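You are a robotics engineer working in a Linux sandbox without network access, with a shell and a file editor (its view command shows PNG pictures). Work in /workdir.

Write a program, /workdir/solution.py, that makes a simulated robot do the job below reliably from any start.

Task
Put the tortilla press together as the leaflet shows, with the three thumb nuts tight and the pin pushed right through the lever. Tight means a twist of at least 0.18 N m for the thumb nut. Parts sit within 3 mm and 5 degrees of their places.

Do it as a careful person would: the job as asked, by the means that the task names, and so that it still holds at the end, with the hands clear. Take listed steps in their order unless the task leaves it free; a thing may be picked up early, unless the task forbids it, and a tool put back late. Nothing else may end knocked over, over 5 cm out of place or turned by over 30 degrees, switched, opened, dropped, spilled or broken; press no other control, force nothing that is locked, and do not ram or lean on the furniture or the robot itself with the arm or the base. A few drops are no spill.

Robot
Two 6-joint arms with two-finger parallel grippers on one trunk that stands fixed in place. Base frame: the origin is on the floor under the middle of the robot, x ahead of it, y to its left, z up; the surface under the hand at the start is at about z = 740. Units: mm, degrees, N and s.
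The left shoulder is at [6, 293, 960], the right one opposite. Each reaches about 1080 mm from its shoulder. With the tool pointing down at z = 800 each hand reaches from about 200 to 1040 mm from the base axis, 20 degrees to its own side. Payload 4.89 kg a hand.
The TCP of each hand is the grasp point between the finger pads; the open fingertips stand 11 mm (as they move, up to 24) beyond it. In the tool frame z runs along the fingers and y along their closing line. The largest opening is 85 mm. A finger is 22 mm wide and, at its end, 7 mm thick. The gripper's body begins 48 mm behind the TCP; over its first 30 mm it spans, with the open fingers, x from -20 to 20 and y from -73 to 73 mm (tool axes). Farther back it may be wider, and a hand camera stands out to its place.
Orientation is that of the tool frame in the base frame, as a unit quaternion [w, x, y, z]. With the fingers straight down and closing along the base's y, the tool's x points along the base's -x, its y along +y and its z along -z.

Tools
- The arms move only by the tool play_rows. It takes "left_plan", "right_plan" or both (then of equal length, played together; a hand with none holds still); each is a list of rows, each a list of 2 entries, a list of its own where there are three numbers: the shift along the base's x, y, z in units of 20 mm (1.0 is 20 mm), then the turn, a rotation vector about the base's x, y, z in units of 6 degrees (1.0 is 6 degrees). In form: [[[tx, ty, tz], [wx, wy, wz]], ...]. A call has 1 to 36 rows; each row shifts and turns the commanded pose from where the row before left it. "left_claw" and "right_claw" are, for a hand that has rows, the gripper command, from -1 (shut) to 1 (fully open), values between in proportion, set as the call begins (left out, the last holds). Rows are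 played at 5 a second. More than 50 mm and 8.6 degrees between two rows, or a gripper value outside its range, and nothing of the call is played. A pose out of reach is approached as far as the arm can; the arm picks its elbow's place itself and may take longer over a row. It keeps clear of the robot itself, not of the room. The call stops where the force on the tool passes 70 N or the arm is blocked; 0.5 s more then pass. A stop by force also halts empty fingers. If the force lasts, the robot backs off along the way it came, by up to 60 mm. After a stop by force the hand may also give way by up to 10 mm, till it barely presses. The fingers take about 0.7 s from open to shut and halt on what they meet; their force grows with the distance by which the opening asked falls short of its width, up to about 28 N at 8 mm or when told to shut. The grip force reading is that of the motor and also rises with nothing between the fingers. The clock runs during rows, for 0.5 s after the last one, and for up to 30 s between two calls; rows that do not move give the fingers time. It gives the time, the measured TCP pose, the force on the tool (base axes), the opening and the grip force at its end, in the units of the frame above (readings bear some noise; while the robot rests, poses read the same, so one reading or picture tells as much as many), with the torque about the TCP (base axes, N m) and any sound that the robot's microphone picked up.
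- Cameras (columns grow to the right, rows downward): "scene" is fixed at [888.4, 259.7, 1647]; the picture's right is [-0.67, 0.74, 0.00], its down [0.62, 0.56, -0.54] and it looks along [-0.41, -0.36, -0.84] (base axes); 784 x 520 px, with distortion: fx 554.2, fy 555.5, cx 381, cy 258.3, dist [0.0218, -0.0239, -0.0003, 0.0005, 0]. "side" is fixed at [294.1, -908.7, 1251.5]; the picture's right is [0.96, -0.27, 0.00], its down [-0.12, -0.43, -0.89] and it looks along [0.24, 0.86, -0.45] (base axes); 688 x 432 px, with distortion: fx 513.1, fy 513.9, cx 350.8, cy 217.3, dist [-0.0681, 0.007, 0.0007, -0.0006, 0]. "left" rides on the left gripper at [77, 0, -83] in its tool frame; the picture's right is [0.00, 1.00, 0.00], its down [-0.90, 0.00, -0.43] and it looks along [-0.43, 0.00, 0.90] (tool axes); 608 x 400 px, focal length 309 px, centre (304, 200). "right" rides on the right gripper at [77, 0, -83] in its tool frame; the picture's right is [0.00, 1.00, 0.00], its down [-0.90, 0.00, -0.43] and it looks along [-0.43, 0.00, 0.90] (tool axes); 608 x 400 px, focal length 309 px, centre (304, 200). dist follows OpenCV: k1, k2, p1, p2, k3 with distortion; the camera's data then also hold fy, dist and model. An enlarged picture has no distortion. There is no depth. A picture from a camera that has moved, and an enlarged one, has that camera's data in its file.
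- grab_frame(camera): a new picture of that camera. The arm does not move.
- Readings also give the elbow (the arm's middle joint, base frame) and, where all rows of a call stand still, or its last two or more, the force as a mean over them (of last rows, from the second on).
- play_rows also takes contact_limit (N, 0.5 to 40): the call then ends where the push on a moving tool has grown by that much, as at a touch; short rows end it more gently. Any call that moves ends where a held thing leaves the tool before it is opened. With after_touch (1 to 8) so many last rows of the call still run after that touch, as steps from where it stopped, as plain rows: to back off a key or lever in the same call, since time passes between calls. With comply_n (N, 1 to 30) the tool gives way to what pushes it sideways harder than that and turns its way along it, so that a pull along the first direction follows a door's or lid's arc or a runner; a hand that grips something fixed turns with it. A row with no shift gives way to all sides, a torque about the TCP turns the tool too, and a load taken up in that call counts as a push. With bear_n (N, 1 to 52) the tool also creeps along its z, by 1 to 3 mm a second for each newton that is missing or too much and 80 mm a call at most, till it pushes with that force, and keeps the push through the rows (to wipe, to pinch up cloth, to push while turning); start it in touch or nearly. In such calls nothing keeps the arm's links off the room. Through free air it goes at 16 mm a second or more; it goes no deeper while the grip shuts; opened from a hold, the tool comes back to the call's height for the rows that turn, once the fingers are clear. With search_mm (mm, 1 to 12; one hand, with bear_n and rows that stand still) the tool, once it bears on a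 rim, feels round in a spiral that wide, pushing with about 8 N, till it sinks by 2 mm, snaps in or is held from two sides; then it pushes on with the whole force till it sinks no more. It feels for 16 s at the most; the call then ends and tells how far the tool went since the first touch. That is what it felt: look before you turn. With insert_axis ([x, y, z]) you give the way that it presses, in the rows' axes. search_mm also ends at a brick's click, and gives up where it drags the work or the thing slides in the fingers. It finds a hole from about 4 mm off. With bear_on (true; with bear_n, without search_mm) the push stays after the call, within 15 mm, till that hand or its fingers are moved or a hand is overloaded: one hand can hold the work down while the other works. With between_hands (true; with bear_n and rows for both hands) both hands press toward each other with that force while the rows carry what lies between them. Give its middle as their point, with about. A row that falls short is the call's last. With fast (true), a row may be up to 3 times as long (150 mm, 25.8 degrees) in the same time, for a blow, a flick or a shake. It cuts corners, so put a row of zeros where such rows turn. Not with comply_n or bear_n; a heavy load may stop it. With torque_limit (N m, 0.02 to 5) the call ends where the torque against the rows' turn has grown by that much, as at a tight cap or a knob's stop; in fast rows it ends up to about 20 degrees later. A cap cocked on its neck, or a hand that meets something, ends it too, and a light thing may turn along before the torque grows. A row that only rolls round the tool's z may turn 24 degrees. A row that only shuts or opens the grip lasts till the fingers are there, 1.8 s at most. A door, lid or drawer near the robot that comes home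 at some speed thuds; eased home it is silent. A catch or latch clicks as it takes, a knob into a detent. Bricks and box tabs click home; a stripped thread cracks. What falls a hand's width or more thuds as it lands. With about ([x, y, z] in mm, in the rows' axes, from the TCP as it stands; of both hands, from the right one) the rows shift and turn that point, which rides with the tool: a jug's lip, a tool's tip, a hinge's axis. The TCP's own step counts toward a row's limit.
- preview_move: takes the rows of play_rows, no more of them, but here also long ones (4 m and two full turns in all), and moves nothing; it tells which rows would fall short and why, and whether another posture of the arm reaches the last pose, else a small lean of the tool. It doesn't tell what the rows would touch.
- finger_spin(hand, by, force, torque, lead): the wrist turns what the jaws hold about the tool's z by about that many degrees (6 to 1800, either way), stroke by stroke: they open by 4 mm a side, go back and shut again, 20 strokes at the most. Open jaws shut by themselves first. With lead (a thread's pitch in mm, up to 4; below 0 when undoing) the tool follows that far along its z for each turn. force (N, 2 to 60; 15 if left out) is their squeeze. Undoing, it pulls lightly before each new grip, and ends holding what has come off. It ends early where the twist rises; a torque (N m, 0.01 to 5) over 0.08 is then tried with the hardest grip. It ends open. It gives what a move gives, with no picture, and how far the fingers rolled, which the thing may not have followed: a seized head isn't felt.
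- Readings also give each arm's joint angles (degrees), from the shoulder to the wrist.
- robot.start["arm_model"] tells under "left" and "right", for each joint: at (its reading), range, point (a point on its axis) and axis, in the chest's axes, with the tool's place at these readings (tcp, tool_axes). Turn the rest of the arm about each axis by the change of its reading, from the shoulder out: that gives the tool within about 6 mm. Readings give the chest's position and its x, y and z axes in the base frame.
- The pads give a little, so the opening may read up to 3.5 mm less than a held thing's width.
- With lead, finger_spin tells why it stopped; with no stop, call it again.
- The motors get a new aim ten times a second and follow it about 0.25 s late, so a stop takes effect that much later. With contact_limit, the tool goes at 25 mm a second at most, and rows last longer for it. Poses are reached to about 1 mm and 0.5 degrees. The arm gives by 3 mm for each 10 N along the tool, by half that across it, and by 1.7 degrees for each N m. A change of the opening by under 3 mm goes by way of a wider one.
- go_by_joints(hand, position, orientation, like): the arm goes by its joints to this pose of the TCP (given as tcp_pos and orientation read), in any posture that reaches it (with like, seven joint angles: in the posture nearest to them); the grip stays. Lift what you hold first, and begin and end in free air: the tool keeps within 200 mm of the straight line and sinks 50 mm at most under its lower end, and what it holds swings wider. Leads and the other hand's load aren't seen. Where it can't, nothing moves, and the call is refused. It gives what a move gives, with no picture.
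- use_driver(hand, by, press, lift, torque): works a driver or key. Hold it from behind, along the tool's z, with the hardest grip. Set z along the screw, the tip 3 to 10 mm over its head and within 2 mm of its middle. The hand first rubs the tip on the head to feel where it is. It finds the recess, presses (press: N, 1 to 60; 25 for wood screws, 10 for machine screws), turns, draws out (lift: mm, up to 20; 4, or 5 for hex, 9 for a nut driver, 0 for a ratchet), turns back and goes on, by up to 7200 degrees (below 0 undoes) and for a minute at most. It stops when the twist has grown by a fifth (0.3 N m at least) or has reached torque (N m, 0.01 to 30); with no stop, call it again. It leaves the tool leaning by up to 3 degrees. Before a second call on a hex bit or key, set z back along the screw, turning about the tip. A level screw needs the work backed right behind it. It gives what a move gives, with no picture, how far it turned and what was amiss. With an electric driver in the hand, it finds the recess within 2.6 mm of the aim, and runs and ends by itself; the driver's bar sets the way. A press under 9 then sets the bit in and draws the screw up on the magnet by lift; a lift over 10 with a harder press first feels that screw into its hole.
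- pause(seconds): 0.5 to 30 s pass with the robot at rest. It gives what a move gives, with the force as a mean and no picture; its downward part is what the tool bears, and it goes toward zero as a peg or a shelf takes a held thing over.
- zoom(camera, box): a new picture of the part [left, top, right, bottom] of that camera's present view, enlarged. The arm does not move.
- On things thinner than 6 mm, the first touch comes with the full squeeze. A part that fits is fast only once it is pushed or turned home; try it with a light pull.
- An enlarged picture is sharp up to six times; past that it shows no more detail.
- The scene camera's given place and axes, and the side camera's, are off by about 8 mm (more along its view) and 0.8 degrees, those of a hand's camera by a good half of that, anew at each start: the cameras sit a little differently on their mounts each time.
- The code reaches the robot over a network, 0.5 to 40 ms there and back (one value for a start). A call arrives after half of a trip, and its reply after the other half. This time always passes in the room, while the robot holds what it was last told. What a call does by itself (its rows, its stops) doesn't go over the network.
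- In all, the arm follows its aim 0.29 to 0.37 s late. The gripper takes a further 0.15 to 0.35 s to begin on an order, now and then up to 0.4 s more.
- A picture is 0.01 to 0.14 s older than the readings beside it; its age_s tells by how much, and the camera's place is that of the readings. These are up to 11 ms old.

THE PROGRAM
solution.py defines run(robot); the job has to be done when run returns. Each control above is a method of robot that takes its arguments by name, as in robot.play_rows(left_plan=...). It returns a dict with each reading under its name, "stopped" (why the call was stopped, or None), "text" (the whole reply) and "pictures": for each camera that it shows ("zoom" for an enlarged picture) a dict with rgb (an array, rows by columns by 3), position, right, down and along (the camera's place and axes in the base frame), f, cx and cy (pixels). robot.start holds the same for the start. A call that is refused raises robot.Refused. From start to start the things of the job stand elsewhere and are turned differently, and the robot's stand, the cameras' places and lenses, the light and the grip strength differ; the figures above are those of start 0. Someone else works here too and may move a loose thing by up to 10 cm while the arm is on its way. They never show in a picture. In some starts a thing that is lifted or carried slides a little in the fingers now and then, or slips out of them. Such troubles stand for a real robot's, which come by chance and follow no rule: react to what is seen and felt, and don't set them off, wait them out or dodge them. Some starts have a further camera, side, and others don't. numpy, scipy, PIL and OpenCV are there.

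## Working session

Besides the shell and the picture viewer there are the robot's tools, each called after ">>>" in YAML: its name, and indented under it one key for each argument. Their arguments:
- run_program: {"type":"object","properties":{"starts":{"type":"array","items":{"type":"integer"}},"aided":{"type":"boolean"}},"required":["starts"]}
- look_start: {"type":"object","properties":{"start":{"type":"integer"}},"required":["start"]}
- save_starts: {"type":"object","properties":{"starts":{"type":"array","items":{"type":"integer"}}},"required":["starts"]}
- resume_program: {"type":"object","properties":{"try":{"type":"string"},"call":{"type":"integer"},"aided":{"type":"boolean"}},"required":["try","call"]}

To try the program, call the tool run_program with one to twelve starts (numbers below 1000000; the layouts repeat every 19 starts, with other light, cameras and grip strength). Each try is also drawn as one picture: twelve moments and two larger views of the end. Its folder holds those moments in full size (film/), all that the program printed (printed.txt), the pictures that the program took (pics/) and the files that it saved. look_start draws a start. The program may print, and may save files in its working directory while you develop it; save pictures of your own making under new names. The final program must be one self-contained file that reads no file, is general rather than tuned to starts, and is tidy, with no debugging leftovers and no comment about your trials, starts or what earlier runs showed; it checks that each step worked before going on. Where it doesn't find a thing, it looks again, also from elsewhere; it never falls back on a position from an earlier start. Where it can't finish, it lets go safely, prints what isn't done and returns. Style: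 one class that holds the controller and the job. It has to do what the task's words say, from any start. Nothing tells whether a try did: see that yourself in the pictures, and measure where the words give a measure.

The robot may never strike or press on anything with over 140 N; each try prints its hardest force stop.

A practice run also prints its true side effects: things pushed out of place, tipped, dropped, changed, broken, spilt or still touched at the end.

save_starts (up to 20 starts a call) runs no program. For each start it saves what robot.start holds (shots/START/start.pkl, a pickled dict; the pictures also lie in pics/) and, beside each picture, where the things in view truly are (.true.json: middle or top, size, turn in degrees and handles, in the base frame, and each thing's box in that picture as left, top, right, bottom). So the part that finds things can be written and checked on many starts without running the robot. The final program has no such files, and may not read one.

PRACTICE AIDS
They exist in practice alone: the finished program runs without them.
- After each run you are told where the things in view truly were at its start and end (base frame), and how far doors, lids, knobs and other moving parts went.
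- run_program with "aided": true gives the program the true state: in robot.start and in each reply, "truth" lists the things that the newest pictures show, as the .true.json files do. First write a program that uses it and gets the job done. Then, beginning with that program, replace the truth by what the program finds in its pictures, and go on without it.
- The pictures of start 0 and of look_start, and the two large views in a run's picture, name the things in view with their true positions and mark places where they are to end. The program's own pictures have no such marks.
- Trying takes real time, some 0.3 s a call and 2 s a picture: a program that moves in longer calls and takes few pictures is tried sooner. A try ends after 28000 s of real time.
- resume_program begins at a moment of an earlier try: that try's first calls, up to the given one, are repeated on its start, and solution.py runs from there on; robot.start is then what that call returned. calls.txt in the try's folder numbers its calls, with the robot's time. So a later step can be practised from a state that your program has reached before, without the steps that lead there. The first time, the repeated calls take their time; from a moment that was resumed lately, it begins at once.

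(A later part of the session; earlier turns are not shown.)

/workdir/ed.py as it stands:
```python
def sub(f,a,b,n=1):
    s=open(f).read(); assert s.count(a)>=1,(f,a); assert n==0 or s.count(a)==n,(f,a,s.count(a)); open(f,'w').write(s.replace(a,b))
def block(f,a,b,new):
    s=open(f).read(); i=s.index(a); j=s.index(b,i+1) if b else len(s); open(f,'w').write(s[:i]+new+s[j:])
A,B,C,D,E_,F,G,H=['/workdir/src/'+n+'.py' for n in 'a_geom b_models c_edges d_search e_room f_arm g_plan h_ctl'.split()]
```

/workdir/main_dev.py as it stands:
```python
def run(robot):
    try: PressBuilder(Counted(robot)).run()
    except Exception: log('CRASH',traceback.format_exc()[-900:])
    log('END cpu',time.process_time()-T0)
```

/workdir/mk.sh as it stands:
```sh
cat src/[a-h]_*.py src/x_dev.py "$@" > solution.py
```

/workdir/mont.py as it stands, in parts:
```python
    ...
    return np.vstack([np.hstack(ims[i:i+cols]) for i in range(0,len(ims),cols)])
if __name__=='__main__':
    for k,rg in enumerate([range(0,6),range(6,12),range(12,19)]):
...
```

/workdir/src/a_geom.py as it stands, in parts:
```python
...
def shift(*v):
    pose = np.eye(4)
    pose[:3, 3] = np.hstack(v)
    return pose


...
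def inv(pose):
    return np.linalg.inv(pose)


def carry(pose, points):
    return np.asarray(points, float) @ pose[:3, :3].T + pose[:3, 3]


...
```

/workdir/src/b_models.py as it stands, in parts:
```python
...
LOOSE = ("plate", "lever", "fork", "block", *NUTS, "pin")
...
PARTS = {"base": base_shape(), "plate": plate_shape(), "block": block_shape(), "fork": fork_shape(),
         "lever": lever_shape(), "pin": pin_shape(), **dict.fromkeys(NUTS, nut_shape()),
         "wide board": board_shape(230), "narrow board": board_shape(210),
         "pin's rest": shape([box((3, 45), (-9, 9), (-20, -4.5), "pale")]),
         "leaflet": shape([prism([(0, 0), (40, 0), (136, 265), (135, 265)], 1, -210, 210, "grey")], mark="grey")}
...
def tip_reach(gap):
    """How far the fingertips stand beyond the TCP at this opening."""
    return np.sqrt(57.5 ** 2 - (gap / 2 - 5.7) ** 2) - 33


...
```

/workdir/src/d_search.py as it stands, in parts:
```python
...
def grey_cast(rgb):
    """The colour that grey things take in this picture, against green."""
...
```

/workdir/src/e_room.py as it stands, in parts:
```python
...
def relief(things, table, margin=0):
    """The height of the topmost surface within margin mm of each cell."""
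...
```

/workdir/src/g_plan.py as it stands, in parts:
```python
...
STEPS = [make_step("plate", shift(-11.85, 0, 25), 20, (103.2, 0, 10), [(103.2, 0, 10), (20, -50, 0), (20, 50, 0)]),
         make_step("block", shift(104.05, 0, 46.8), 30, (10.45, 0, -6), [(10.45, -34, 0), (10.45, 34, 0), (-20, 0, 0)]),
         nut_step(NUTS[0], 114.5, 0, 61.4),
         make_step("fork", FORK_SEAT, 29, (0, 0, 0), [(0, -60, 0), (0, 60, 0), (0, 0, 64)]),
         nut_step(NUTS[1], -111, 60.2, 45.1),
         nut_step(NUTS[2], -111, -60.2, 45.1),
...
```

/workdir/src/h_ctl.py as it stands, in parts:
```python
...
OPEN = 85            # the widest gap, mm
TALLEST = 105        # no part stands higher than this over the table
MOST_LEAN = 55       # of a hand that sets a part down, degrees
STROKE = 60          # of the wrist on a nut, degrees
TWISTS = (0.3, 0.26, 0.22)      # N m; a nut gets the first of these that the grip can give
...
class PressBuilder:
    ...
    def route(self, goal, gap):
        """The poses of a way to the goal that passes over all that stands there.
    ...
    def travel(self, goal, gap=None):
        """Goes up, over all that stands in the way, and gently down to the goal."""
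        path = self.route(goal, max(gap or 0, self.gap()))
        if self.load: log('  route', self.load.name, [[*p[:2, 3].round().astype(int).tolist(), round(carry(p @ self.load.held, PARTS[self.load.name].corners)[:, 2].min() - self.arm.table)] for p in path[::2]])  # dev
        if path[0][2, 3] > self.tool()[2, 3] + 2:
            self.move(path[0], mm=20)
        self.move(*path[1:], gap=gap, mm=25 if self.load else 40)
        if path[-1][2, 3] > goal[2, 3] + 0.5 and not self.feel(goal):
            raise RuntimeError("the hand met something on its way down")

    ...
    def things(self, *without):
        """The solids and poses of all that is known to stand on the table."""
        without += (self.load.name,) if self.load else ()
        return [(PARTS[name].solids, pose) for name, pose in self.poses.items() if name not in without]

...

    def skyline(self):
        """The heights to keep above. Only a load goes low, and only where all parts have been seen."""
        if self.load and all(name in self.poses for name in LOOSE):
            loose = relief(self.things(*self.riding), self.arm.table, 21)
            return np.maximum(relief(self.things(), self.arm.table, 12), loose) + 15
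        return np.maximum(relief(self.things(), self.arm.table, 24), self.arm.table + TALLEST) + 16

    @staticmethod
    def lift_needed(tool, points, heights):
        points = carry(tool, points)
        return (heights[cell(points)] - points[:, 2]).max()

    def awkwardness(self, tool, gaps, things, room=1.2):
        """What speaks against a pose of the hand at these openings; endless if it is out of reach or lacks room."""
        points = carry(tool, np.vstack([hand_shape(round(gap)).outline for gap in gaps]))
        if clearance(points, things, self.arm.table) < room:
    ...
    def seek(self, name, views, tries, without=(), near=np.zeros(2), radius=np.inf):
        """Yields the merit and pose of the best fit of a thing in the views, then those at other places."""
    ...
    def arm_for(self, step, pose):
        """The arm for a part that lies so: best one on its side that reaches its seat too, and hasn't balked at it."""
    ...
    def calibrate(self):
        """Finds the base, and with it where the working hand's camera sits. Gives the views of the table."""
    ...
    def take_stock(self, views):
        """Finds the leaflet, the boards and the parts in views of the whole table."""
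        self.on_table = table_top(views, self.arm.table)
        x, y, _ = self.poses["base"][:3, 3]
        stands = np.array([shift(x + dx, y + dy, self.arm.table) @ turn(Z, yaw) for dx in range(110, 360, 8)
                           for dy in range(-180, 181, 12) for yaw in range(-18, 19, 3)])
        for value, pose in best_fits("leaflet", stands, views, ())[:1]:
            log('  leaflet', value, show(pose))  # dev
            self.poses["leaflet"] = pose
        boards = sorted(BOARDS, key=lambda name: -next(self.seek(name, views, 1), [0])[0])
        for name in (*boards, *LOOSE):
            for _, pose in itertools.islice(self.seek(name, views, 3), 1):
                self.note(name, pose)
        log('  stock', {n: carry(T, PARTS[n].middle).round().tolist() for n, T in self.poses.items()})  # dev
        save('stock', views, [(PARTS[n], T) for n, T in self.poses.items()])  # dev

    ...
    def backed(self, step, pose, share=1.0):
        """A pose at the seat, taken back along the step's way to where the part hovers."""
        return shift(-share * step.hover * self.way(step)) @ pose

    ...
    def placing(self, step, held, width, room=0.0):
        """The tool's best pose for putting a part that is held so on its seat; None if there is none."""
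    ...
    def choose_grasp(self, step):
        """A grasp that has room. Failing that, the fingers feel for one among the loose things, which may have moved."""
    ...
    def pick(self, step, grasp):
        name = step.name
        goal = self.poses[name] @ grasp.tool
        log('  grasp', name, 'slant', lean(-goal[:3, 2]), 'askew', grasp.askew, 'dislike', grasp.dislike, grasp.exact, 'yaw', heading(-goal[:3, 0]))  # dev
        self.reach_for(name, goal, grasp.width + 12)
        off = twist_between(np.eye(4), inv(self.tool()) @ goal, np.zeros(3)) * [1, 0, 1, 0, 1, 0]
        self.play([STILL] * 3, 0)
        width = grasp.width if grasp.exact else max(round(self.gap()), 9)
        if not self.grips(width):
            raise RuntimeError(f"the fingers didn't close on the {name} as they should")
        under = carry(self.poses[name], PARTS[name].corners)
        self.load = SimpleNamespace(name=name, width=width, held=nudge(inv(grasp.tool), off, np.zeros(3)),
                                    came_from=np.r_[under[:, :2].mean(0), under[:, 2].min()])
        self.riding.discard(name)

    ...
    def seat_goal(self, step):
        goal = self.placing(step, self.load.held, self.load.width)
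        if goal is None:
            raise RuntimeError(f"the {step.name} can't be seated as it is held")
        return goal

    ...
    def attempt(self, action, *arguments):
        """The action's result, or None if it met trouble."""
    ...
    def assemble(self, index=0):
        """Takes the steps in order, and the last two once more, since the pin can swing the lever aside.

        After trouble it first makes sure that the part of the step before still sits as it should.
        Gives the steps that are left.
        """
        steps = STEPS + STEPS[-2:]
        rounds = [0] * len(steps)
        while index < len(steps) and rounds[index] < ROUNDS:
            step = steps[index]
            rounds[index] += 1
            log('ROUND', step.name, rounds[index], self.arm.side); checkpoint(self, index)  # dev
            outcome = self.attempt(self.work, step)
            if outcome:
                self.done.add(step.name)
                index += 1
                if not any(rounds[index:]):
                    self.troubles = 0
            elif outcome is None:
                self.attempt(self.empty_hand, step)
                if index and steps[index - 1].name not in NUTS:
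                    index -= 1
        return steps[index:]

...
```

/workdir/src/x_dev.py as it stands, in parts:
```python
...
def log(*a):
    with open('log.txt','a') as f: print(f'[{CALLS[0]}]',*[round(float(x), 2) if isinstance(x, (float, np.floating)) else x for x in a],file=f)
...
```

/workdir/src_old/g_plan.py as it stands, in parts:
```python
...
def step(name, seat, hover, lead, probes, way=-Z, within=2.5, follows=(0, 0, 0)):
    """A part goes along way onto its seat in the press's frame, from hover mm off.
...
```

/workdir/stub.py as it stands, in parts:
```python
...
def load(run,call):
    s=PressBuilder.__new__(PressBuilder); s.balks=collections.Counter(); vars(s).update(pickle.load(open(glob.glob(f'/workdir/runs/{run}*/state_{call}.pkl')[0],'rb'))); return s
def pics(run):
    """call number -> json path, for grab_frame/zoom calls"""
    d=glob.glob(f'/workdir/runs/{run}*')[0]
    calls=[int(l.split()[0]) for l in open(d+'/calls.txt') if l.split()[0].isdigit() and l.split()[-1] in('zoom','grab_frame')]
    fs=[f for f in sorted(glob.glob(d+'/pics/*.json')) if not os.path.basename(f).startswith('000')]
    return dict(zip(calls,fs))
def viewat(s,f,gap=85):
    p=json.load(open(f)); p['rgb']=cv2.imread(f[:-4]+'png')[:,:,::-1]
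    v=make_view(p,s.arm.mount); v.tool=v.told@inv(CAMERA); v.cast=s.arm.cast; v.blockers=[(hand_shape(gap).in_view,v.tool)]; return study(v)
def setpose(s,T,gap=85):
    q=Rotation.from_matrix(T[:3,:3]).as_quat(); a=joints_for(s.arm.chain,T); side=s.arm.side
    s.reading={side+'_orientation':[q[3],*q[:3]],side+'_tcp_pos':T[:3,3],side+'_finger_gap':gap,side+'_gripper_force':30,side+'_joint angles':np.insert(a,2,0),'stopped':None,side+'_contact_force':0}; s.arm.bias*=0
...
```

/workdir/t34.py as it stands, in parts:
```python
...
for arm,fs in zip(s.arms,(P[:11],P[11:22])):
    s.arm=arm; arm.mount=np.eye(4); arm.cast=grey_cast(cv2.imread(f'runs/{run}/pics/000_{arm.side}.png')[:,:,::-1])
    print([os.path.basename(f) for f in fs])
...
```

View /workdir/view/a.png

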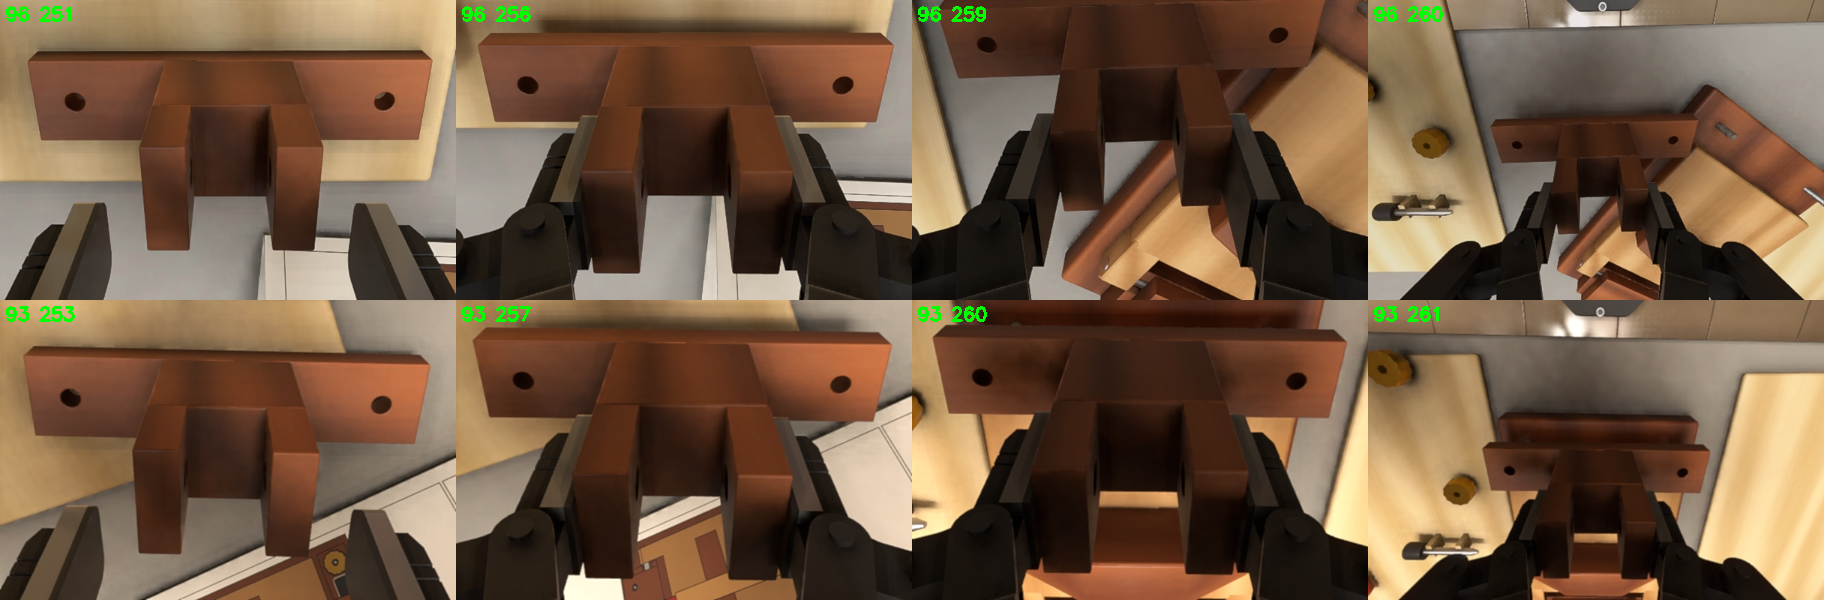

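```bash
cd /workdir && grep -h "TROUBLE" runs/02[4-9]*/log.txt runs/03[01]*/log.txt | sed 's/^\[[0-9]*\] //' | sort | uniq -c | sort -rn; echo; grep "press is no longer" runs/0[23]*/log.txt; echo; python3 - <<'EOF'
import glob,re,numpy as np
for f in sorted(glob.glob('runs/02[89]*/log.txt')+glob.glob('runs/031*/log.txt')):
    name=None; out=[]
    for l in open(f):
        m=re.match(r'\[(\d+)\]\s+grip (.*?) [\d.]+ ',l)
        if m: name=m[2]
        m=re.match(r'\[(\d+)\]\s+slide \[(.*?)\] \[(.*?)\] turn \[(.*?)\]',l)
        if m:
            s=np.array(m[3].split(),float); t=np.array(m[4].split(),float)
            if np.linalg.norm(s)>4 or np.abs(t).max()>5: out.append((m[1],name,s.round().tolist(),t.round().tolist()))
    if out: print(f[5:16],out)
print('base moves')
for f in sorted(glob.glob('runs/02[4-9]*/log.txt')+glob.glob('runs/031*/log.txt')):
    prev=None
    for l in open(f):
        m=re.match(r'\[(\d+)\]\s+base \[(.*?)\]\[(.*?)\]',l)
        if m:
            p=np.array(m[2].split(),float)
            if prev is not None and np.linalg.norm(p-prev)>8: print(f[5:16],m[1],prev,p)
            prev=p
print('part moves')
for f in sorted(glob.glob('runs/02[4-9]*/log.txt')+glob.glob('runs/031*/log.txt')):
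    for l in open(f):
        if 'no longer where' in l or "didn't close" in l or 'met something' in l: print(f[5:16],l.strip())
EOF
```

```text
     19 TROUBLE there is no room to turn the second nut
     14 TROUBLE the pin can't be gripped where it lies
      8 TROUBLE the block slipped out of the fingers
      8 TROUBLE the block can't be gripped where it lies
      7 TROUBLE the lever slipped out of the fingers
      7 TROUBLE the base can't be found
      6 TROUBLE the second nut can't be found
      5 TROUBLE the third nut can't be found
      5 TROUBLE the second nut slipped out of the fingers
      5 TROUBLE the first nut slipped out of the fingers
      5 TROUBLE the fingers lost the first nut
      4 TROUBLE the fork slipped out of the fingers
      3 TROUBLE the third nut is no longer where it was
      3 TROUBLE the third nut can't be gripped where it lies
      3 TROUBLE the press is no longer where it was
      3 TROUBLE the pin doesn't go home
      3 TROUBLE the block is no longer where it was
      3 TROUBLE the arm was stopped on its way
      2 TROUBLE the plate slipped out of the fingers
      2 TROUBLE the pin seems to have left its place
      2 TROUBLE the lever seems to have left its place
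      2 TROUBLE the hand met something on its way down
      2 TROUBLE the first nut is no longer where it was
      1 TROUBLE the third nut slipped out of the fingers
      1 TROUBLE the second nut is no longer where it was
      1 TROUBLE the second nut doesn't go home
      1 TROUBLE the pin slipped out of the fingers
      1 TROUBLE the lever is no longer where it was
      1 TROUBLE the lever doesn't go home
      1 TROUBLE the fork seems to have left its place
      1 TROUBLE the fork doesn't come free
      1 TROUBLE the first nut doesn't go home
      1 TROUBLE the first nut can't be gripped where it lies
      1 TROUBLE the fingers didn't close on the second nut as they should
      1 TROUBLE the fingers didn't close on the first nut as they should
      1 TROUBLE the block doesn't go home
      1 TROUBLE the block doesn't come free
      1 TROUBLE the block can't be seated as it is held
      1 TROUBLE row 2 steps farther than a row can; nothing moved

runs/024_start43/log.txt:[558] TROUBLE the press is no longer where it was
runs/026_start46/log.txt:[262] TROUBLE the press is no longer where it was
runs/026_start52/log.txt:[680] TROUBLE the press is no longer where it was

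028_start68 [('61', 'plate', [-0.0, -0.0, -12.0], [0.0, 0.0, 0.0]), ('65', 'plate', [-0.0, 0.0, -5.0], [0.0, 0.0, 0.0]), ('292', 'second nut', [-0.0, -0.0, -8.0], [-0.0, -0.0, 0.0])]
028_start72 [('65', 'plate', [-0.0, 0.0, -7.0], [-0.0, -0.0, -0.0])]
029_start71 [('65', 'plate', [0.0, 0.0, -4.0], [0.0, 0.0, -0.0])]
029_start79 [('159', 'first nut', [-0.0, 0.0, -6.0], [-0.0, -0.0, 0.0])]
029_start82 [('62', 'plate', [0.0, 0.0, -5.0], [-0.0, -0.0, -0.0]), ('493', 'third nut', [-0.0, -0.0, -5.0], [-0.0, 0.0, 0.0])]
031_start78 [('98', 'block', [0.0, 0.0, -7.0], [-0.0, 0.0, 0.0])]
031_start80 [('62', 'plate', [-0.0, 0.0, -5.0], [-0.0, -0.0, -0.0])]
031_start86 [('66', 'plate', [-0.0, -0.0, -5.0], [-0.0, -0.0, -0.0])]
base moves
part moves
024_start43 [558] TROUBLE the press is no longer where it was
025_start45 [417] TROUBLE the third nut is no longer where it was
025_start53 [632] TROUBLE the hand met something on its way down
025_start53 [635] TROUBLE the hand met something on its way down
025_start62 [150] TROUBLE the first nut is no longer where it was
026_start46 [262] TROUBLE the press is no longer where it was
026_start50 [423] TROUBLE the third nut is no longer where it was
026_start50 [677] TROUBLE the third nut is no longer where it was
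026_start52 [680] TROUBLE the press is no longer where it was
026_start55 [574] TROUBLE the lever is no longer where it was
028_start50 [93] TROUBLE the block is no longer where it was
028_start66 [128] TROUBLE the first nut is no longer where it was
029_start76 [92] TROUBLE the block is no longer where it was
029_start79 [395] TROUBLE the second nut is no longer where it was
031_start83 [283] TROUBLE the fingers didn't close on the second nut as they should
031_start86 [91] TROUBLE the block is no longer where it was
031_start87 [128] TROUBLE the fingers didn't close on the first nut as they should
```

>>> run_program:
  starts: [94,96]

```text
start 94: the program ran to its end; ended at 758 s after 301 calls; force stops 0; side effects: none; picture: runs/033_start94/film.png
truly, at the start (base frame, mm): tortilla press base middle [491.0, 25.0, 773.0], turned -94.0 degrees; pressing plate middle [454.0, 270.0, 774.0], turned -90.0 degrees; hinge block middle [616.0, 270.0, 754.0], turned -90.0 degrees; lever fork middle [667.0, -223.0, 788.0], turned -7.0 degrees; press lever middle [451.0, -383.0, 756.0], turned 127.0 degrees; lever pin middle [554.0, -186.0, 766.0], turned -179.0 degrees; thumb nut middle [466.0, -126.0, 756.0], turned -131.0 degrees; thumb nut middle [446.0, -238.0, 756.0], turned -115.0 degrees; thumb nut middle [323.0, -204.0, 748.0], turned -1.0 degrees; plain parts board middle [501.0, 270.0, 744.0], turned -90.0 degrees; notched parts board middle [516.0, -224.0, 753.0], turned -89.0 degrees; press leaflet middle [818.0, 31.0, 873.0], turned -91.0 degrees
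truly, at the end (base frame, mm): tortilla press base middle [490.0, 25.0, 773.0], turned -95.0 degrees; pressing plate middle [496.0, 24.0, 791.0], turned -94.0 degrees; hinge block middle [593.0, 17.0, 787.0], turned -95.0 degrees; lever fork middle [381.0, 34.0, 805.0], turned 85.0 degrees; press lever middle [451.0, -383.0, 756.0], turned 127.0 degrees; lever pin middle [554.0, -186.0, 766.0], turned -179.0 degrees; thumb nut middle [604.0, 16.0, 801.0], turned 180.0 degrees; thumb nut middle [446.0, -238.0, 756.0], turned -115.0 degrees; thumb nut middle [323.0, -204.0, 748.0], turned -1.0 degrees; plain parts board middle [501.0, 270.0, 744.0], turned -90.0 degrees; notched parts board middle [516.0, -224.0, 753.0], turned -89.0 degrees; press leaflet middle [818.0, 31.0, 873.0], turned -91.0 degrees
Trouble: the block doesn't go home

start 96: the program ran to its end; ended at 648 s after 267 calls; force stops 0; side effects: none; picture: runs/033_start96/film.png
truly, at the start (base frame, mm): tortilla press base middle [499.0, -22.0, 773.0], turned -91.0 degrees; pressing plate middle [429.0, 208.0, 774.0], turned -92.0 degrees; hinge block middle [591.0, 203.0, 754.0], turned -92.0 degrees; lever fork middle [620.0, -270.0, 788.0], turned -96.0 degrees; press lever middle [496.0, -371.0, 759.0], turned -96.0 degrees; lever pin middle [546.0, -250.0, 766.0], turned 174.0 degrees; thumb nut middle [476.0, -205.0, 756.0], turned 84.0 degrees; thumb nut middle [517.0, -321.0, 756.0], turned -80.0 degrees; thumb nut middle [420.0, -250.0, 756.0], turned 27.0 degrees; plain parts board middle [476.0, 206.0, 744.0], turned -92.0 degrees; press leaflet middle [823.0, -67.0, 873.0], turned -99.0 degrees; notched parts board middle [503.0, -283.0, 753.0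], turned -96.0 degrees
truly, at the end (base frame, mm): tortilla press base middle [498.0, -23.0, 773.0], turned -91.0 degrees; pressing plate middle [505.0, -24.0, 791.0], turned -91.0 degrees; hinge block middle [602.0, -25.0, 787.0], turned -91.0 degrees; lever fork middle [388.0, -19.0, 805.0], turned -91.0 degrees; press lever middle [496.0, -371.0, 759.0], turned -96.0 degrees; lever pin middle [546.0, -250.0, 766.0], turned 174.0 degrees; thumb nut middle [476.0, -205.0, 756.0], turned 84.0 degrees; thumb nut middle [612.0, -25.0, 801.0], turned -115.0 degrees; thumb nut middle [420.0, -250.0, 756.0], turned 27.0 degrees; plain parts board middle [476.0, 206.0, 744.0], turned -92.0 degrees; notched parts board middle [503.0, -283.0, 753.0], turned -96.0 degrees; press leaflet middle [823.0, -67.0, 873.0], turned -99.0 degrees
```

```bash
cd /workdir; for r in 94 96; do grep -h "stock\|seek pin" runs/033_start$r/log.txt | cut -c1-700; grep -h -A14 "find fork" runs/033_start$r/log.txt | cut -c1-400; echo; done; grep -B28 -A25 "doesn't go home" runs/033_start94/log.txt | cut -c1-260; cmp runs/033_start94/pics/004_right.png runs/032_start94/pics/004_right.png
```

```text
[46]   seek pin [(0.43, [550.0, -192.0, 773.0], 26), (0.35, [371.0, 639.0, 764.0], 27)]
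[46]   stock {'base': [491.0, 26.0, 774.0], 'leaflet': [794.0, 31.0, 874.0], 'wide board': [515.0, -225.0, 745.0], 'narrow board': [500.0, 271.0, 745.0], 'plate': [454.0, 270.0, 775.0], 'lever': [449.0, -383.0, 758.0], 'fork': [666.0, -224.0, 788.0], 'block': [615.0, 271.0, 755.0], 'first nut': [466.0, -127.0, 757.0], 'second nut': [446.0, -238.0, 757.0], 'third nut': [322.0, -204.0, 750.0], 'pin': [550.0, -192.0, 773.0]}
[283]   find fork [ 665.8 -223.6  748. ][-0.   0.  82.3] [0.87, 0.89, 0.89] [373, 369, 369] merit 0.85 off 0.65
[283]   misses fork along [16.29 16.3  16.3 ] across 407.2 
[283]   grasp fork slant 0.0 askew 0.0 dislike 0.4 True yaw -7.7
[286]   before fork 0.89 [ 0.27  0.22  0.37 -0.02  0.13  0.1 ]
[286]     settled 0 [-0.58  0.41  0.    0.05  0.01  0.09]
[287]     settled 0 [0.12 0.21 0.04 0.05 0.01 0.09]
[290]   grip fork 0.83 [ 0.   0.1 -1.1  0.1  0.   0.3]
[290]   slide [-0.02  0.12  1.07] [0.01 0.12 1.03] turn [0.09 0.02 0.32]
[290]   route fork [[665, -224, 50], [632, -215, 62], [600, -206, 64], [567, -198, 67], [535, -189, 67], [503, -178, 67], [473, -164, 67], [444, -147, 40], [419, -125, 59], [399, -97, 59], [386, -66, 65], [379, -34, 65], [377, 0, 65], [379, 34, 65]]
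[294]   grip fork 0.81 [-0.1  0.1  0.   0.  -0.1  0.1]
[294]   slide [-0.07  0.1  -0.02] [-0.08  0.01  0.09] turn [ 0.03 -0.07  0.07]
[295]   press [490.1  23.5 739.3][ 0.   0.  -5.1] [0.53] moved [ 0.61 -0.95 -0.31] (0, 0, 0) (4, 4, 1.5)
[298]     settled 2 [-0.11 -0.24 -0.    0.14 -0.04  0.29]
[299]     stop stopped in row 17 (right hand): the force on the tool changed by as much as was asked; the commanded pose now  [379.81  33.12 816.62] [-0.1, 0.0, -0.2] 33.8
[299]   pushed fork lacking 2.07 [-0.1, 0.0, -0.2] [0.01, 0.0, -0.02]

[46]   seek pin [(0.45, [544.0, -249.0, 768.0], 8), (0.45, [544.0, -249.0, 766.0], 7)]
[46]   stock {'base': [499.0, -22.0, 774.0], 'leaflet': [799.0, -66.0, 873.0], 'wide board': [502.0, -284.0, 745.0], 'narrow board': [475.0, 207.0, 745.0], 'plate': [429.0, 208.0, 777.0], 'lever': [492.0, -371.0, 762.0], 'fork': [618.0, -270.0, 789.0], 'block': [591.0, 203.0, 756.0], 'first nut': [516.0, -321.0, 758.0], 'second nut': [418.0, -250.0, 758.0], 'third nut': [474.0, -205.0, 758.0], 'pin': [544.0, -249.0, 768.0], "pin's rest": [544.0, -245.0, 755.0]}
[252]   find fork [ 619.2 -269.7  748.2][ 0.   0.1 -5.9] [0.87, 0.87, 0.87] [425, 425, 425] merit 0.86 off 1.46
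[252]   misses fork along [16.66 16.66 16.66] across 344.79 
[252]   grasp fork slant 0.0 askew 0.0 dislike 0.0 True yaw -5.87
[255]   before fork 0.88 [-0.3   0.27  1.04  0.    0.08 -0.02]
[255]     settled 0 [0.95 0.35 0.   0.22 0.15 0.29]
[256]     settled 0 [-0.15 -0.05  0.56 -0.02 -0.07  0.06]
[259]   grip fork 0.86 [ 0.2  0.1 -1.   0.1  0.4  0.1]
[259]   slide [-0.08  0.18  0.95] [0.01 0.17 0.85] turn [0.08 0.37 0.07]
[259]   route fork [[620, -269, 28], [590, -257, 52], [561, -244, 52], [533, -230, 52], [505, -215, 52], [478, -197, 57], [453, -177, 57], [432, -154, 57], [414, -127, 65], [400, -98, 65], [392, -68, 65], [388, -36, 65]]
[262]   grip fork 0.87 [ 0.1  0.  -0.   0.   0.   0. ]
[262]   slide [-0.1   0.02  0.04] [-0.01  0.02 -0.07] turn [0.01 0.03 0.02]
[263]   press [498.8 -22.6 739.8][-0.   0.  -1.3] [0.57] moved [1.13 0.1  0.21] (0, 0, 0) (4, 4, 1.5)
[264]     settled 0 [-0.2  -0.47  0.    0.14  0.18  0.  ]
[265]     stop stopped in row 17 (right hand): the force on the tool changed by as much as was asked; the commanded pose now  [387.02 -19.52 832.8 ] [1.2, 0.2, 1.2] 47.9
[265]   pushed fork lacking 1.77 [1.2, 0.2, 1.2] [0.04, 0.02, 0.0]

[77]   press [490.2  25.4 741.3][ 0.   0.  -4.4] [0.72] moved [-0.29  0.07  0.03] (0, 0, 0) (0, 0, 0)
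[77]   base [490.2  25.4 741.3][ 0.  -0.  -4.4] [-0.    0.01 -0.  ]
[81]   find plate [478.3  26.  766.3][-0.   0.  -4.4] [0.66, 0.68, 0.69] [421, 403, 414] merit 0.68 off 0.31
[81]   misses plate along [-0.01 -0.01 -0.01] across 0.4 [[-0.1, -0.4, 0.0], [-0.1, -0.3, 0.0], [-0.0, -0.3, 0.0]]
[85]   press [490.3  25.4 741.3][-0.   0.  -4.4] [0.71] moved [ 0.09  0.   -0.01] (0, 0, 0) (0, 0, 0)
[85]   base [490.2  25.4 741.3][-0.  -0.  -4.4] [-0.03  0.01 -0.01]
[89]   find block [615.8 271.  755.6][ 0.2 -0.1  0.1] [0.9, 0.9, 0.9, 0.71] [297, 297, 297, 205] merit 0.88 off 0.45
[89]   misses block along [32.53 32.53 32.53] across 255.46 
[89]   grasp block slant 0.0 askew 0.0 dislike 0.0 True yaw -89.86
[92]   before block 0.91 [ 0.08  0.71  1.05 -0.04  0.14 -0.13]
[92]     settled 0 [ 0.01 -0.07  0.    0.28  0.   -0.01]
[95]     settled 2 [-0.59  0.43 -0.19 -0.2   0.    0.07]
[98]   grip block 0.81 [ 0.5 -0.  -1.6  0.1  0.   0. ]
[98]   slide [-0.04  0.49  1.58] [-0.03  0.04  1.  ] turn [0.07 0.03 0.03]
[98]   route block [[617, 270, 29], [614, 242, 23], [612, 214, 23], [609, 186, 23], [607, 158, 59], [604, 129, 59], [602, 101, 62], [599, 73, 81], [596, 45, 81], [594, 17, 81]]
[101]   grip block 0.83 [ 0.2  0.  -0.2  0.  -0.2  0.1]
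[101]   slide [0.05 0.26 0.22] [ 0.04  0.02 -0.09] turn [ 0.04 -0.19  0.11]
[102]   press [489.8  26.1 741.3][-0.  -0.  -4.5] [0.67] moved [-0.48  0.71 -0.11] (0, 0, 0) (0, 0, 0)
[103]     settled 0 [ 0.1  -0.35  0.   -0.2   0.09  0.04]
[104]     stop stopped in row 15 (left hand): the force on the tool changed by as much as was asked; the commanded pose now l [593.28  16.74 809.61] [-0.1, 0.2, 0.1] 55.0
[104]   pushed block lacking 5.7 [-0.1, 0.2, 0.1] [0.01, -0.04, -0.03]
[105]     stop stopped in row 8 (left hand): it sank and bears again, or is held from two sides; the commanded pose is now th [592.28  17.54 809.61] [-0.8, 1.2, 0.1] 55.0
[105]   remedy lacking 5.7 [-0.8, 1.2, 0.1] ['the left tool went since the first touch: [-2.0, 0.5, -0.1]']
[106]     stop stopped in row 4 (left hand): the force on the tool changed by as much as was asked; the commanded pose now li [592.28  17.54 809.61] [-0.2, -0.1, 1.1] 55.0
[106]   pushed block lacking 5.7 [-0.2, -0.1, 1.1] [0.06, -0.05, -0.01]
[107]   remedy lacking 5.92 [-3.5, 2.0, -2.2] ['the left tool went since the first touch: [0.0, -0.7, 0.1]']
[108]     stop stopped in row 4 (left hand): the force on the tool changed by as much as was asked; the commanded pose now li [592.98  16.54 809.51] [-0.9, 0.5, 0.7] 55.0
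[108]   pushed block lacking 5.51 [-0.9, 0.5, 0.7] [-0.06, -0.03, 0.03]
[109] TROUBLE the block doesn't go home
[110]   grip block 0.84 [ 0.4 -0.   4.1 -0.1  0.1 -0.2]
[110]   slide [-0.01  0.38 -4.08] [-0.04  0.03 -4.55] turn [-0.06  0.08 -0.18]
[110]   set down block [600.3 221.4 755.8][-0.  -0.  19.1] slant 0.28
[110]   route block [[594, 16, 81], [608, 45, 81], [620, 74, 81], [629, 104, 62], [633, 135, 56], [630, 166, 40], [618, 195, 23], [601, 221, 23]]
[123]   press [489.8  25.4 741.3][-0.  -0.  -4.5] [0.68] moved [-0.46  0.02 -0.17] (0, 0, 0) (4, 4, 1.5)
[123]   base [489.7  25.6 741.3][-0.  -0.  -4.6] [-0.07  0.13 -0.  ]
[127]   find block [601.  220.  755.6][ 0.3 -0.1 19.3] [0.91, 0.91, 0.91, 0.73] [300, 300, 299, 211] merit 0.89 off 1.22
[127]   misses block along [32.57 32.57 32.57] across 209.77 
[127]   grasp block slant 0.0 askew 0.0 dislike 0.0 True yaw -70.74
[130]   before block 0.85 [ 0.16  0.45  0.94 -0.09  0.23 -0.15]
[130]     settled 0 [-0.54  0.01  0.    0.12  0.01 -0.03]
[132]     settled 1 [ 0.06 -0.09 -0.2   0.12  0.01 -0.03]
[135]   grip block 0.82 [ 0.6 -0.1 -1.2 -0.  -0.2  0.1]
[135]   slide [-0.28  0.6   1.21] [-0.07  0.03  0.43] turn [-0.03 -0.16  0.14]
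[135]   route block [[601, 220, 29], [619, 195, 23], [630, 166, 40], [633, 135, 56], [629, 104, 62], [619, 74, 81], [607, 45, 81], [593, 17, 81]]
[138]   grip block 0.82 [ 0.7  0.  -0.9  0.   0.1  0. ]
[138]   slide [0.08 0.65 0.85] [0.04 0.05 0.08] turn [0.02 0.07 0.05]
[139]   press [489.2  26.1 741.3][-0.  -0.  -4.7] [0.67] moved [-0.51  0.51 -0.19] (0, 0, 0) (0, 0, 0)
[143]     settled 3 [ 0.11  0.52 -0.    0.1  -0.1   0.07]
[144]     stop stopped in row 18 (left hand): the force on the tool changed by as much as was asked; the commanded pose now l [593.28  16.83 805.3 ] [-0.3, -1.0, 0.9] 54.8
[144]   pushed block lacking 0.96 [-0.3, -1.0, 0.9] [0.03, 0.03, 0.02]
[151]   press [489.8  25.4 741.3][ 0.  -0.  -4.5] [0.65] moved [ 0.13 -0.15  0.02] (0, 0, 0) (4, 4, 1.5)
[151]   base [489.8  25.6 741.3][ 0.  -0.  -4.5] [-0.07  0.13  0.  ]
[155]   find block [592.9  16.8 788.5][ 0.5 -0.4 -4.4] [0.85, 0.85, 0.85, 0.65] [231, 230, 231, 148] merit 0.84 off 0.84
[155]   misses block along [-0.33 -0.33 -0.33] across 0.81 [[-0.4, -0.5, 0.3], [-0.6, -0.5, 0.3], [-0.5, -0.6, 0.3]]
```

```bash
cd /workdir && cat > t36.py <<'EOF'
exec(open('stub.py').read())
def log(*a):
    if 'seek' in a[0] and 'pin' in a[1] or 'stock' in a[0]: print(*a)
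def pics(run):
    d=glob.glob(f'/workdir/runs/{run}*')[0]
    calls=[int(l.split()[0]) for l in open(d+'/calls.txt') if l.split()[0].isdigit() and l.split()[-1] in('zoom','grab_frame')]
    fs=sorted([f for f in glob.glob(d+'/pics/*.json') if not os.path.basename(f).startswith('000')],key=lambda f:int(os.path.basename(f).split('_')[0]))
    return dict(zip(calls,fs))
def replay(run):
    s=load('031_start83',46); s.poses={}; P=list(pics(run).values()); views=[]
    for arm in s.arms:
        arm.mount=np.eye(4); arm.table=740.0; arm.cast=grey_cast(cv2.imread(f'runs/{run}/pics/000_{arm.side}.png')[:,:,::-1])
    s.look_from=lambda poses,count,points=None:[viewat(s,P.pop(0)) for _ in range(count)]
    for arm in s.arms:
        s.arm=arm; views+=s.calibrate()
    s.take_stock(views); return s,views
if __name__=='__main__':
    for run in sys.argv[1:]: print(run); replay(run)
EOF
(python3 t36.py 032_start94 033_start94 > a94.out 2>&1 & python3 t36.py 032_start96 032_start93 > a96.out 2>&1 & wait); cut -c1-700 a94.out a96.out
```

```text
032_start94
  seek pin [(0.48, [552.0, -185.0, 769.0], 13), (0.35, [377.0, 648.0, 749.0], 28)]
  stock {'base': [491.0, 26.0, 774.0], 'leaflet': [793.0, 31.0, 874.0], 'wide board': [515.0, -224.0, 745.0], 'narrow board': [501.0, 271.0, 745.0], 'plate': [454.0, 270.0, 776.0], 'lever': [450.0, -384.0, 756.0], 'fork': [666.0, -224.0, 788.0], 'block': [616.0, 271.0, 755.0], 'first nut': [465.0, -127.0, 757.0], 'second nut': [445.0, -238.0, 757.0], 'third nut': [322.0, -204.0, 749.0], 'pin': [552.0, -185.0, 769.0], "pin's rest": [552.0, -180.0, 756.0]}
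033_start94
  seek pin [(0.43, [550.0, -192.0, 773.0], 26), (0.35, [371.0, 639.0, 764.0], 27)]
  stock {'base': [491.0, 26.0, 774.0], 'leaflet': [794.0, 31.0, 874.0], 'wide board': [515.0, -225.0, 745.0], 'narrow board': [500.0, 271.0, 745.0], 'plate': [454.0, 270.0, 775.0], 'lever': [449.0, -383.0, 758.0], 'fork': [666.0, -224.0, 788.0], 'block': [615.0, 271.0, 755.0], 'first nut': [466.0, -127.0, 757.0], 'second nut': [446.0, -238.0, 757.0], 'third nut': [322.0, -204.0, 750.0], 'pin': [550.0, -192.0, 773.0]}
032_start96
  seek pin [(0.45, [545.0, -249.0, 768.0], 18), (0.44, [546.0, -250.0, 765.0], 16)]
  stock {'base': [499.0, -22.0, 774.0], 'leaflet': [793.0, -63.0, 874.0], 'wide board': [502.0, -284.0, 745.0], 'narrow board': [476.0, 207.0, 745.0], 'plate': [429.0, 208.0, 777.0], 'lever': [494.0, -371.0, 761.0], 'fork': [618.0, -270.0, 790.0], 'block': [590.0, 203.0, 756.0], 'first nut': [515.0, -321.0, 758.0], 'second nut': [419.0, -250.0, 758.0], 'third nut': [474.0, -205.0, 759.0], 'pin': [545.0, -249.0, 768.0], "pin's rest": [545.0, -245.0, 755.0]}
032_start93
  seek pin [(0.51, [875.0, 651.0, 777.0], 18), (0.42, [884.0, 658.0, 775.0], 12)]
  stock {'base': [490.0, -16.0, 774.0], 'leaflet': [808.0, -70.0, 873.0], 'wide board': [499.0, -276.0, 745.0], 'narrow board': [474.0, 215.0, 745.0], 'plate': [430.0, 213.0, 775.0], 'lever': [501.0, -365.0, 761.0], 'fork': [629.0, -207.0, 791.0], 'block': [595.0, 218.0, 753.0], 'first nut': [431.0, -312.0, 759.0], 'second nut': [465.0, -201.0, 758.0], 'third nut': [348.0, -229.0, 758.0], 'pin': [875.0, 651.0, 777.0]}
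```

```bash
cd /workdir && python3 - <<'EOF'
from ed import *
sub(H,'''TALLEST = 105        # no part stands higher than this over the table
''','''TALLEST = 105        # no part stands higher than this over the table
LYING = 38           # nor one that lies flat on a board higher than this
''')
block(H,'    def skyline(self):','    @staticmethod','''    def skyline(self):
        """The heights to keep above. Only a load goes low, with room under it to swing or slide out of the fingers."""
        load, table = self.load, self.arm.table
        if not (load and load.goes_low):
            return np.maximum(relief(self.things(), table, 24), table + TALLEST) + 16
        model = PARTS[load.name]
        slide = tip_reach(load.width) - carry(load.held, model.corners)[:, 2].min()
        heights = np.maximum(relief(self.things(), table, 12), relief(self.things(*self.riding), table, 21))
        return np.maximum(heights, table + LYING) + np.clip(max(slide + 6, model.size / 4), 18, 60)

''')
sub(H,'''                                    came_from=np.r_[under[:, :2].mean(0), under[:, 2].min()])''','''                                    came_from=np.r_[under[:, :2].mean(0), under[:, 2].min()],
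                                    goes_low=all(other in self.poses for other in LOOSE))''')
sub(H,'''            if self.load:
                self.attempt(action)''','''            if self.load:
                self.load.goes_low = False
                self.attempt(action)''')
sub(H,'''            for _, pose in itertools.islice(self.seek(name, views, 3), 1):''','''            for _, pose in itertools.islice(self.seek(name, views, 3, near=np.array([x, y]), radius=550), 1):''')
sub(H,'''            rounds[index] += 1
''','')
sub(H,'''            outcome = self.attempt(self.work, step)
''','''            outcome = self.attempt(self.work, step)
            rounds[index] += not outcome
''')
EOF
grep -n -A12 "def skyline" src/h_ctl.py; sh mk.sh main_dev.py; cat > t37.py <<'EOF'
exec(open('ds.py').read())
for run in ('031_start79','031_start83','031_start85','031_start87'):
    d=glob.glob(f'runs/{run}*')[0]; seen=set(); im=None
    for st in sorted(int(f.split('_')[-1][:-4]) for f in glob.glob(d+'/state_*')):
        s=load(run,st)
        if s.index in seen or s.index>7: continue
        seen.add(s.index); step=STEPS[s.index]; name=step.name; s.arm=s.arm_for(step,s.poses[name]); g=s.choose_grasp(step)
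        if g is None or s.placing(step,inv(g.tool),g.width) is None: print(name,'no'); continue
        setpose(s,shift(0,0,20)@s.poses[name]@g.tool,g.width); s.load=SimpleNamespace(name=name,width=g.width,held=inv(g.tool),goes_low=True)
        goal=s.backed(step,s.seat_goal(step),1.15); path=s.route(goal,g.width)
        low=[carry(p@s.load.held,PARTS[name].corners)[:,2].min()-s.arm.table for p in path]
        print(run[-2:],name,np.round(low).astype(int).tolist(),'goal',round(carry(goal@s.load.held,PARTS[name].corners)[:,2].min()-s.arm.table))
EOF
python3 t37.py
```

```text
159:    def skyline(self):
160-        """The heights to keep above. Only a load goes low, with room under it to swing or slide out of the fingers."""
161-        load, table = self.load, self.arm.table
162-        if not (load and load.goes_low):
163-            return np.maximum(relief(self.things(), table, 24), table + TALLEST) + 16
164-        model = PARTS[load.name]
165-        slide = tip_reach(load.width) - carry(load.held, model.corners)[:, 2].min()
166-        heights = np.maximum(relief(self.things(), table, 12), relief(self.things(*self.riding), table, 21))
167-        return np.maximum(heights, table + LYING) + np.clip(max(slide + 6, model.size / 4), 18, 60)
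168-
169-    @staticmethod
170-    def lift_needed(tool, points, heights):
171-        points = carry(tool, points)
79 plate [85, 85, 85, 85, 85, 85, 97, 97, 97, 97, 97, 97, 96, 88, 90, 90, 90, 88] goal 48
79 block [62, 62, 62, 62, 62, 62, 66, 66, 66, 71, 71, 90, 90, 90, 90, 90, 90] goal 75
79 first nut [58, 58, 58, 58, 58, 58, 58, 58, 58, 58, 58, 58, 58, 58, 58, 58, 58, 58, 60, 63, 71, 74, 74, 74, 84, 87, 87, 87] goal 73
79 fork [78, 78, 78, 78, 78, 78, 78, 78, 78, 83, 83, 83, 83, 83, 90, 90, 90, 90, 90, 90, 90, 90] goal 58
79 second nut [58, 58, 58, 58, 58, 58, 58, 58, 58, 58, 83, 88, 122, 122, 122, 122, 122, 122] goal 56
third nut no
79 lever [98, 98, 98, 98, 98, 98, 98, 98, 98, 98, 98, 98, 98, 98, 98, 98, 98, 98, 103, 121, 128, 134, 166, 166, 166, 166, 166] goal 115
79 pin [61, 61, 61, 61, 61, 61, 61, 61, 61, 61, 70, 72, 72, 72, 79] goal 79
83 plate [85, 85, 85, 85, 88, 88, 88, 88, 88, 88, 88, 88, 90, 90, 90, 88] goal 48
83 block [63, 70, 70, 89, 90, 90, 91, 90, 90, 90] goal 75
83 first nut [58, 58, 58, 58, 58, 58, 62, 66, 72, 75, 79, 85, 88, 88, 88] goal 74
83 fork [78, 78, 79, 79, 79, 79, 79, 79, 79, 78, 78, 78, 78, 78, 83, 83, 83, 83, 83, 83, 90, 90, 90, 90, 90, 90] goal 58
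83 second nut [58, 58, 58, 58, 58, 58, 58, 58, 58, 58, 58, 58, 60, 63, 87, 95, 97, 97, 97, 97, 97, 94, 88, 86, 81, 81] goal 56
83 third nut [58, 58, 58, 58, 58, 58, 58, 58, 58, 58, 61, 67, 70, 70, 70] goal 56
83 lever [98, 98, 98, 98, 99, 99, 99, 99, 99, 98, 98, 98, 98, 98, 98, 98, 98, 103, 119, 126, 132, 166, 166, 166, 166, 166] goal 114
83 pin [61, 61, 61, 61, 61, 61, 61, 61, 61, 61, 61, 61, 62, 62, 62, 73, 73, 73, 79] goal 79
85 plate [85, 85, 85, 85, 85, 85, 97, 97, 97, 97, 96, 96, 96, 96, 96, 96, 88, 88, 88] goal 48
85 block [62, 62, 62, 62, 62, 62, 62, 67, 67, 67, 71, 71, 90, 90, 90, 90, 90, 90] goal 75
85 first nut [58, 58, 58, 58, 58, 58, 58, 58, 58, 58, 58, 58, 58, 58, 60, 61, 64, 71, 74, 75, 75, 84, 87, 87, 87] goal 74
85 fork [78, 78, 78, 78, 78, 78, 78, 78, 78, 78, 78, 83, 83, 83, 83, 83, 83, 90, 90, 90, 90, 90, 90, 90, 90] goal 58
85 second nut [58, 58, 58, 58, 58, 58, 58, 58, 58, 58, 85, 116, 122, 125, 125, 125, 125, 122] goal 56
85 third nut [58, 58, 58, 58, 58, 58, 58, 58, 58, 58, 58, 58, 65, 70, 70, 70] goal 56
lever no
85 pin [61, 61, 61, 61, 61, 61, 61, 71, 73, 73, 73, 79] goal 79
87 plate [85, 85, 85, 85, 85, 85, 87, 88, 88, 94, 94, 94, 94, 94, 94, 94, 94, 94, 94, 94, 88, 88, 88, 88, 88] goal 48
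87 block [62, 62, 62, 62, 62, 62, 62, 62, 62, 62, 62, 62, 62, 67, 67, 67, 67, 67, 71, 71, 90, 90, 90, 90, 90] goal 75
87 first nut [58, 58, 58, 58, 58, 58, 58, 58, 58, 58, 58, 60, 63, 71, 74, 74, 84, 87, 87, 87] goal 73
87 fork [78, 78, 78, 82, 82, 82, 82, 89, 89, 89, 89, 89, 89, 90, 90, 90] goal 58
87 second nut [58, 58, 62, 65, 65, 65, 65, 65, 58, 60, 60, 63, 63, 63, 67, 70, 70, 70] goal 56
87 third nut [58, 58, 58, 58, 58, 58, 58, 58, 58, 58, 59, 62, 70, 73, 73, 82, 93, 96, 96, 96, 96, 96, 96, 96, 96, 93, 82, 80, 69, 69] goal 56
87 lever [98, 98, 101, 102, 102, 105, 105, 105, 105, 105, 105, 105, 112, 114, 114, 124, 130, 130, 134, 138, 138, 138, 166, 166, 166] goal 115
87 pin [61, 61, 62, 62, 62, 62, 62, 62, 62, 62, 62, 75, 84, 90, 94, 97, 114, 120, 123, 123, 125, 125, 125, 125, 125, 125, 125, 125, 125, 125, 124, 124, 124, 124, 121] goal 79
```

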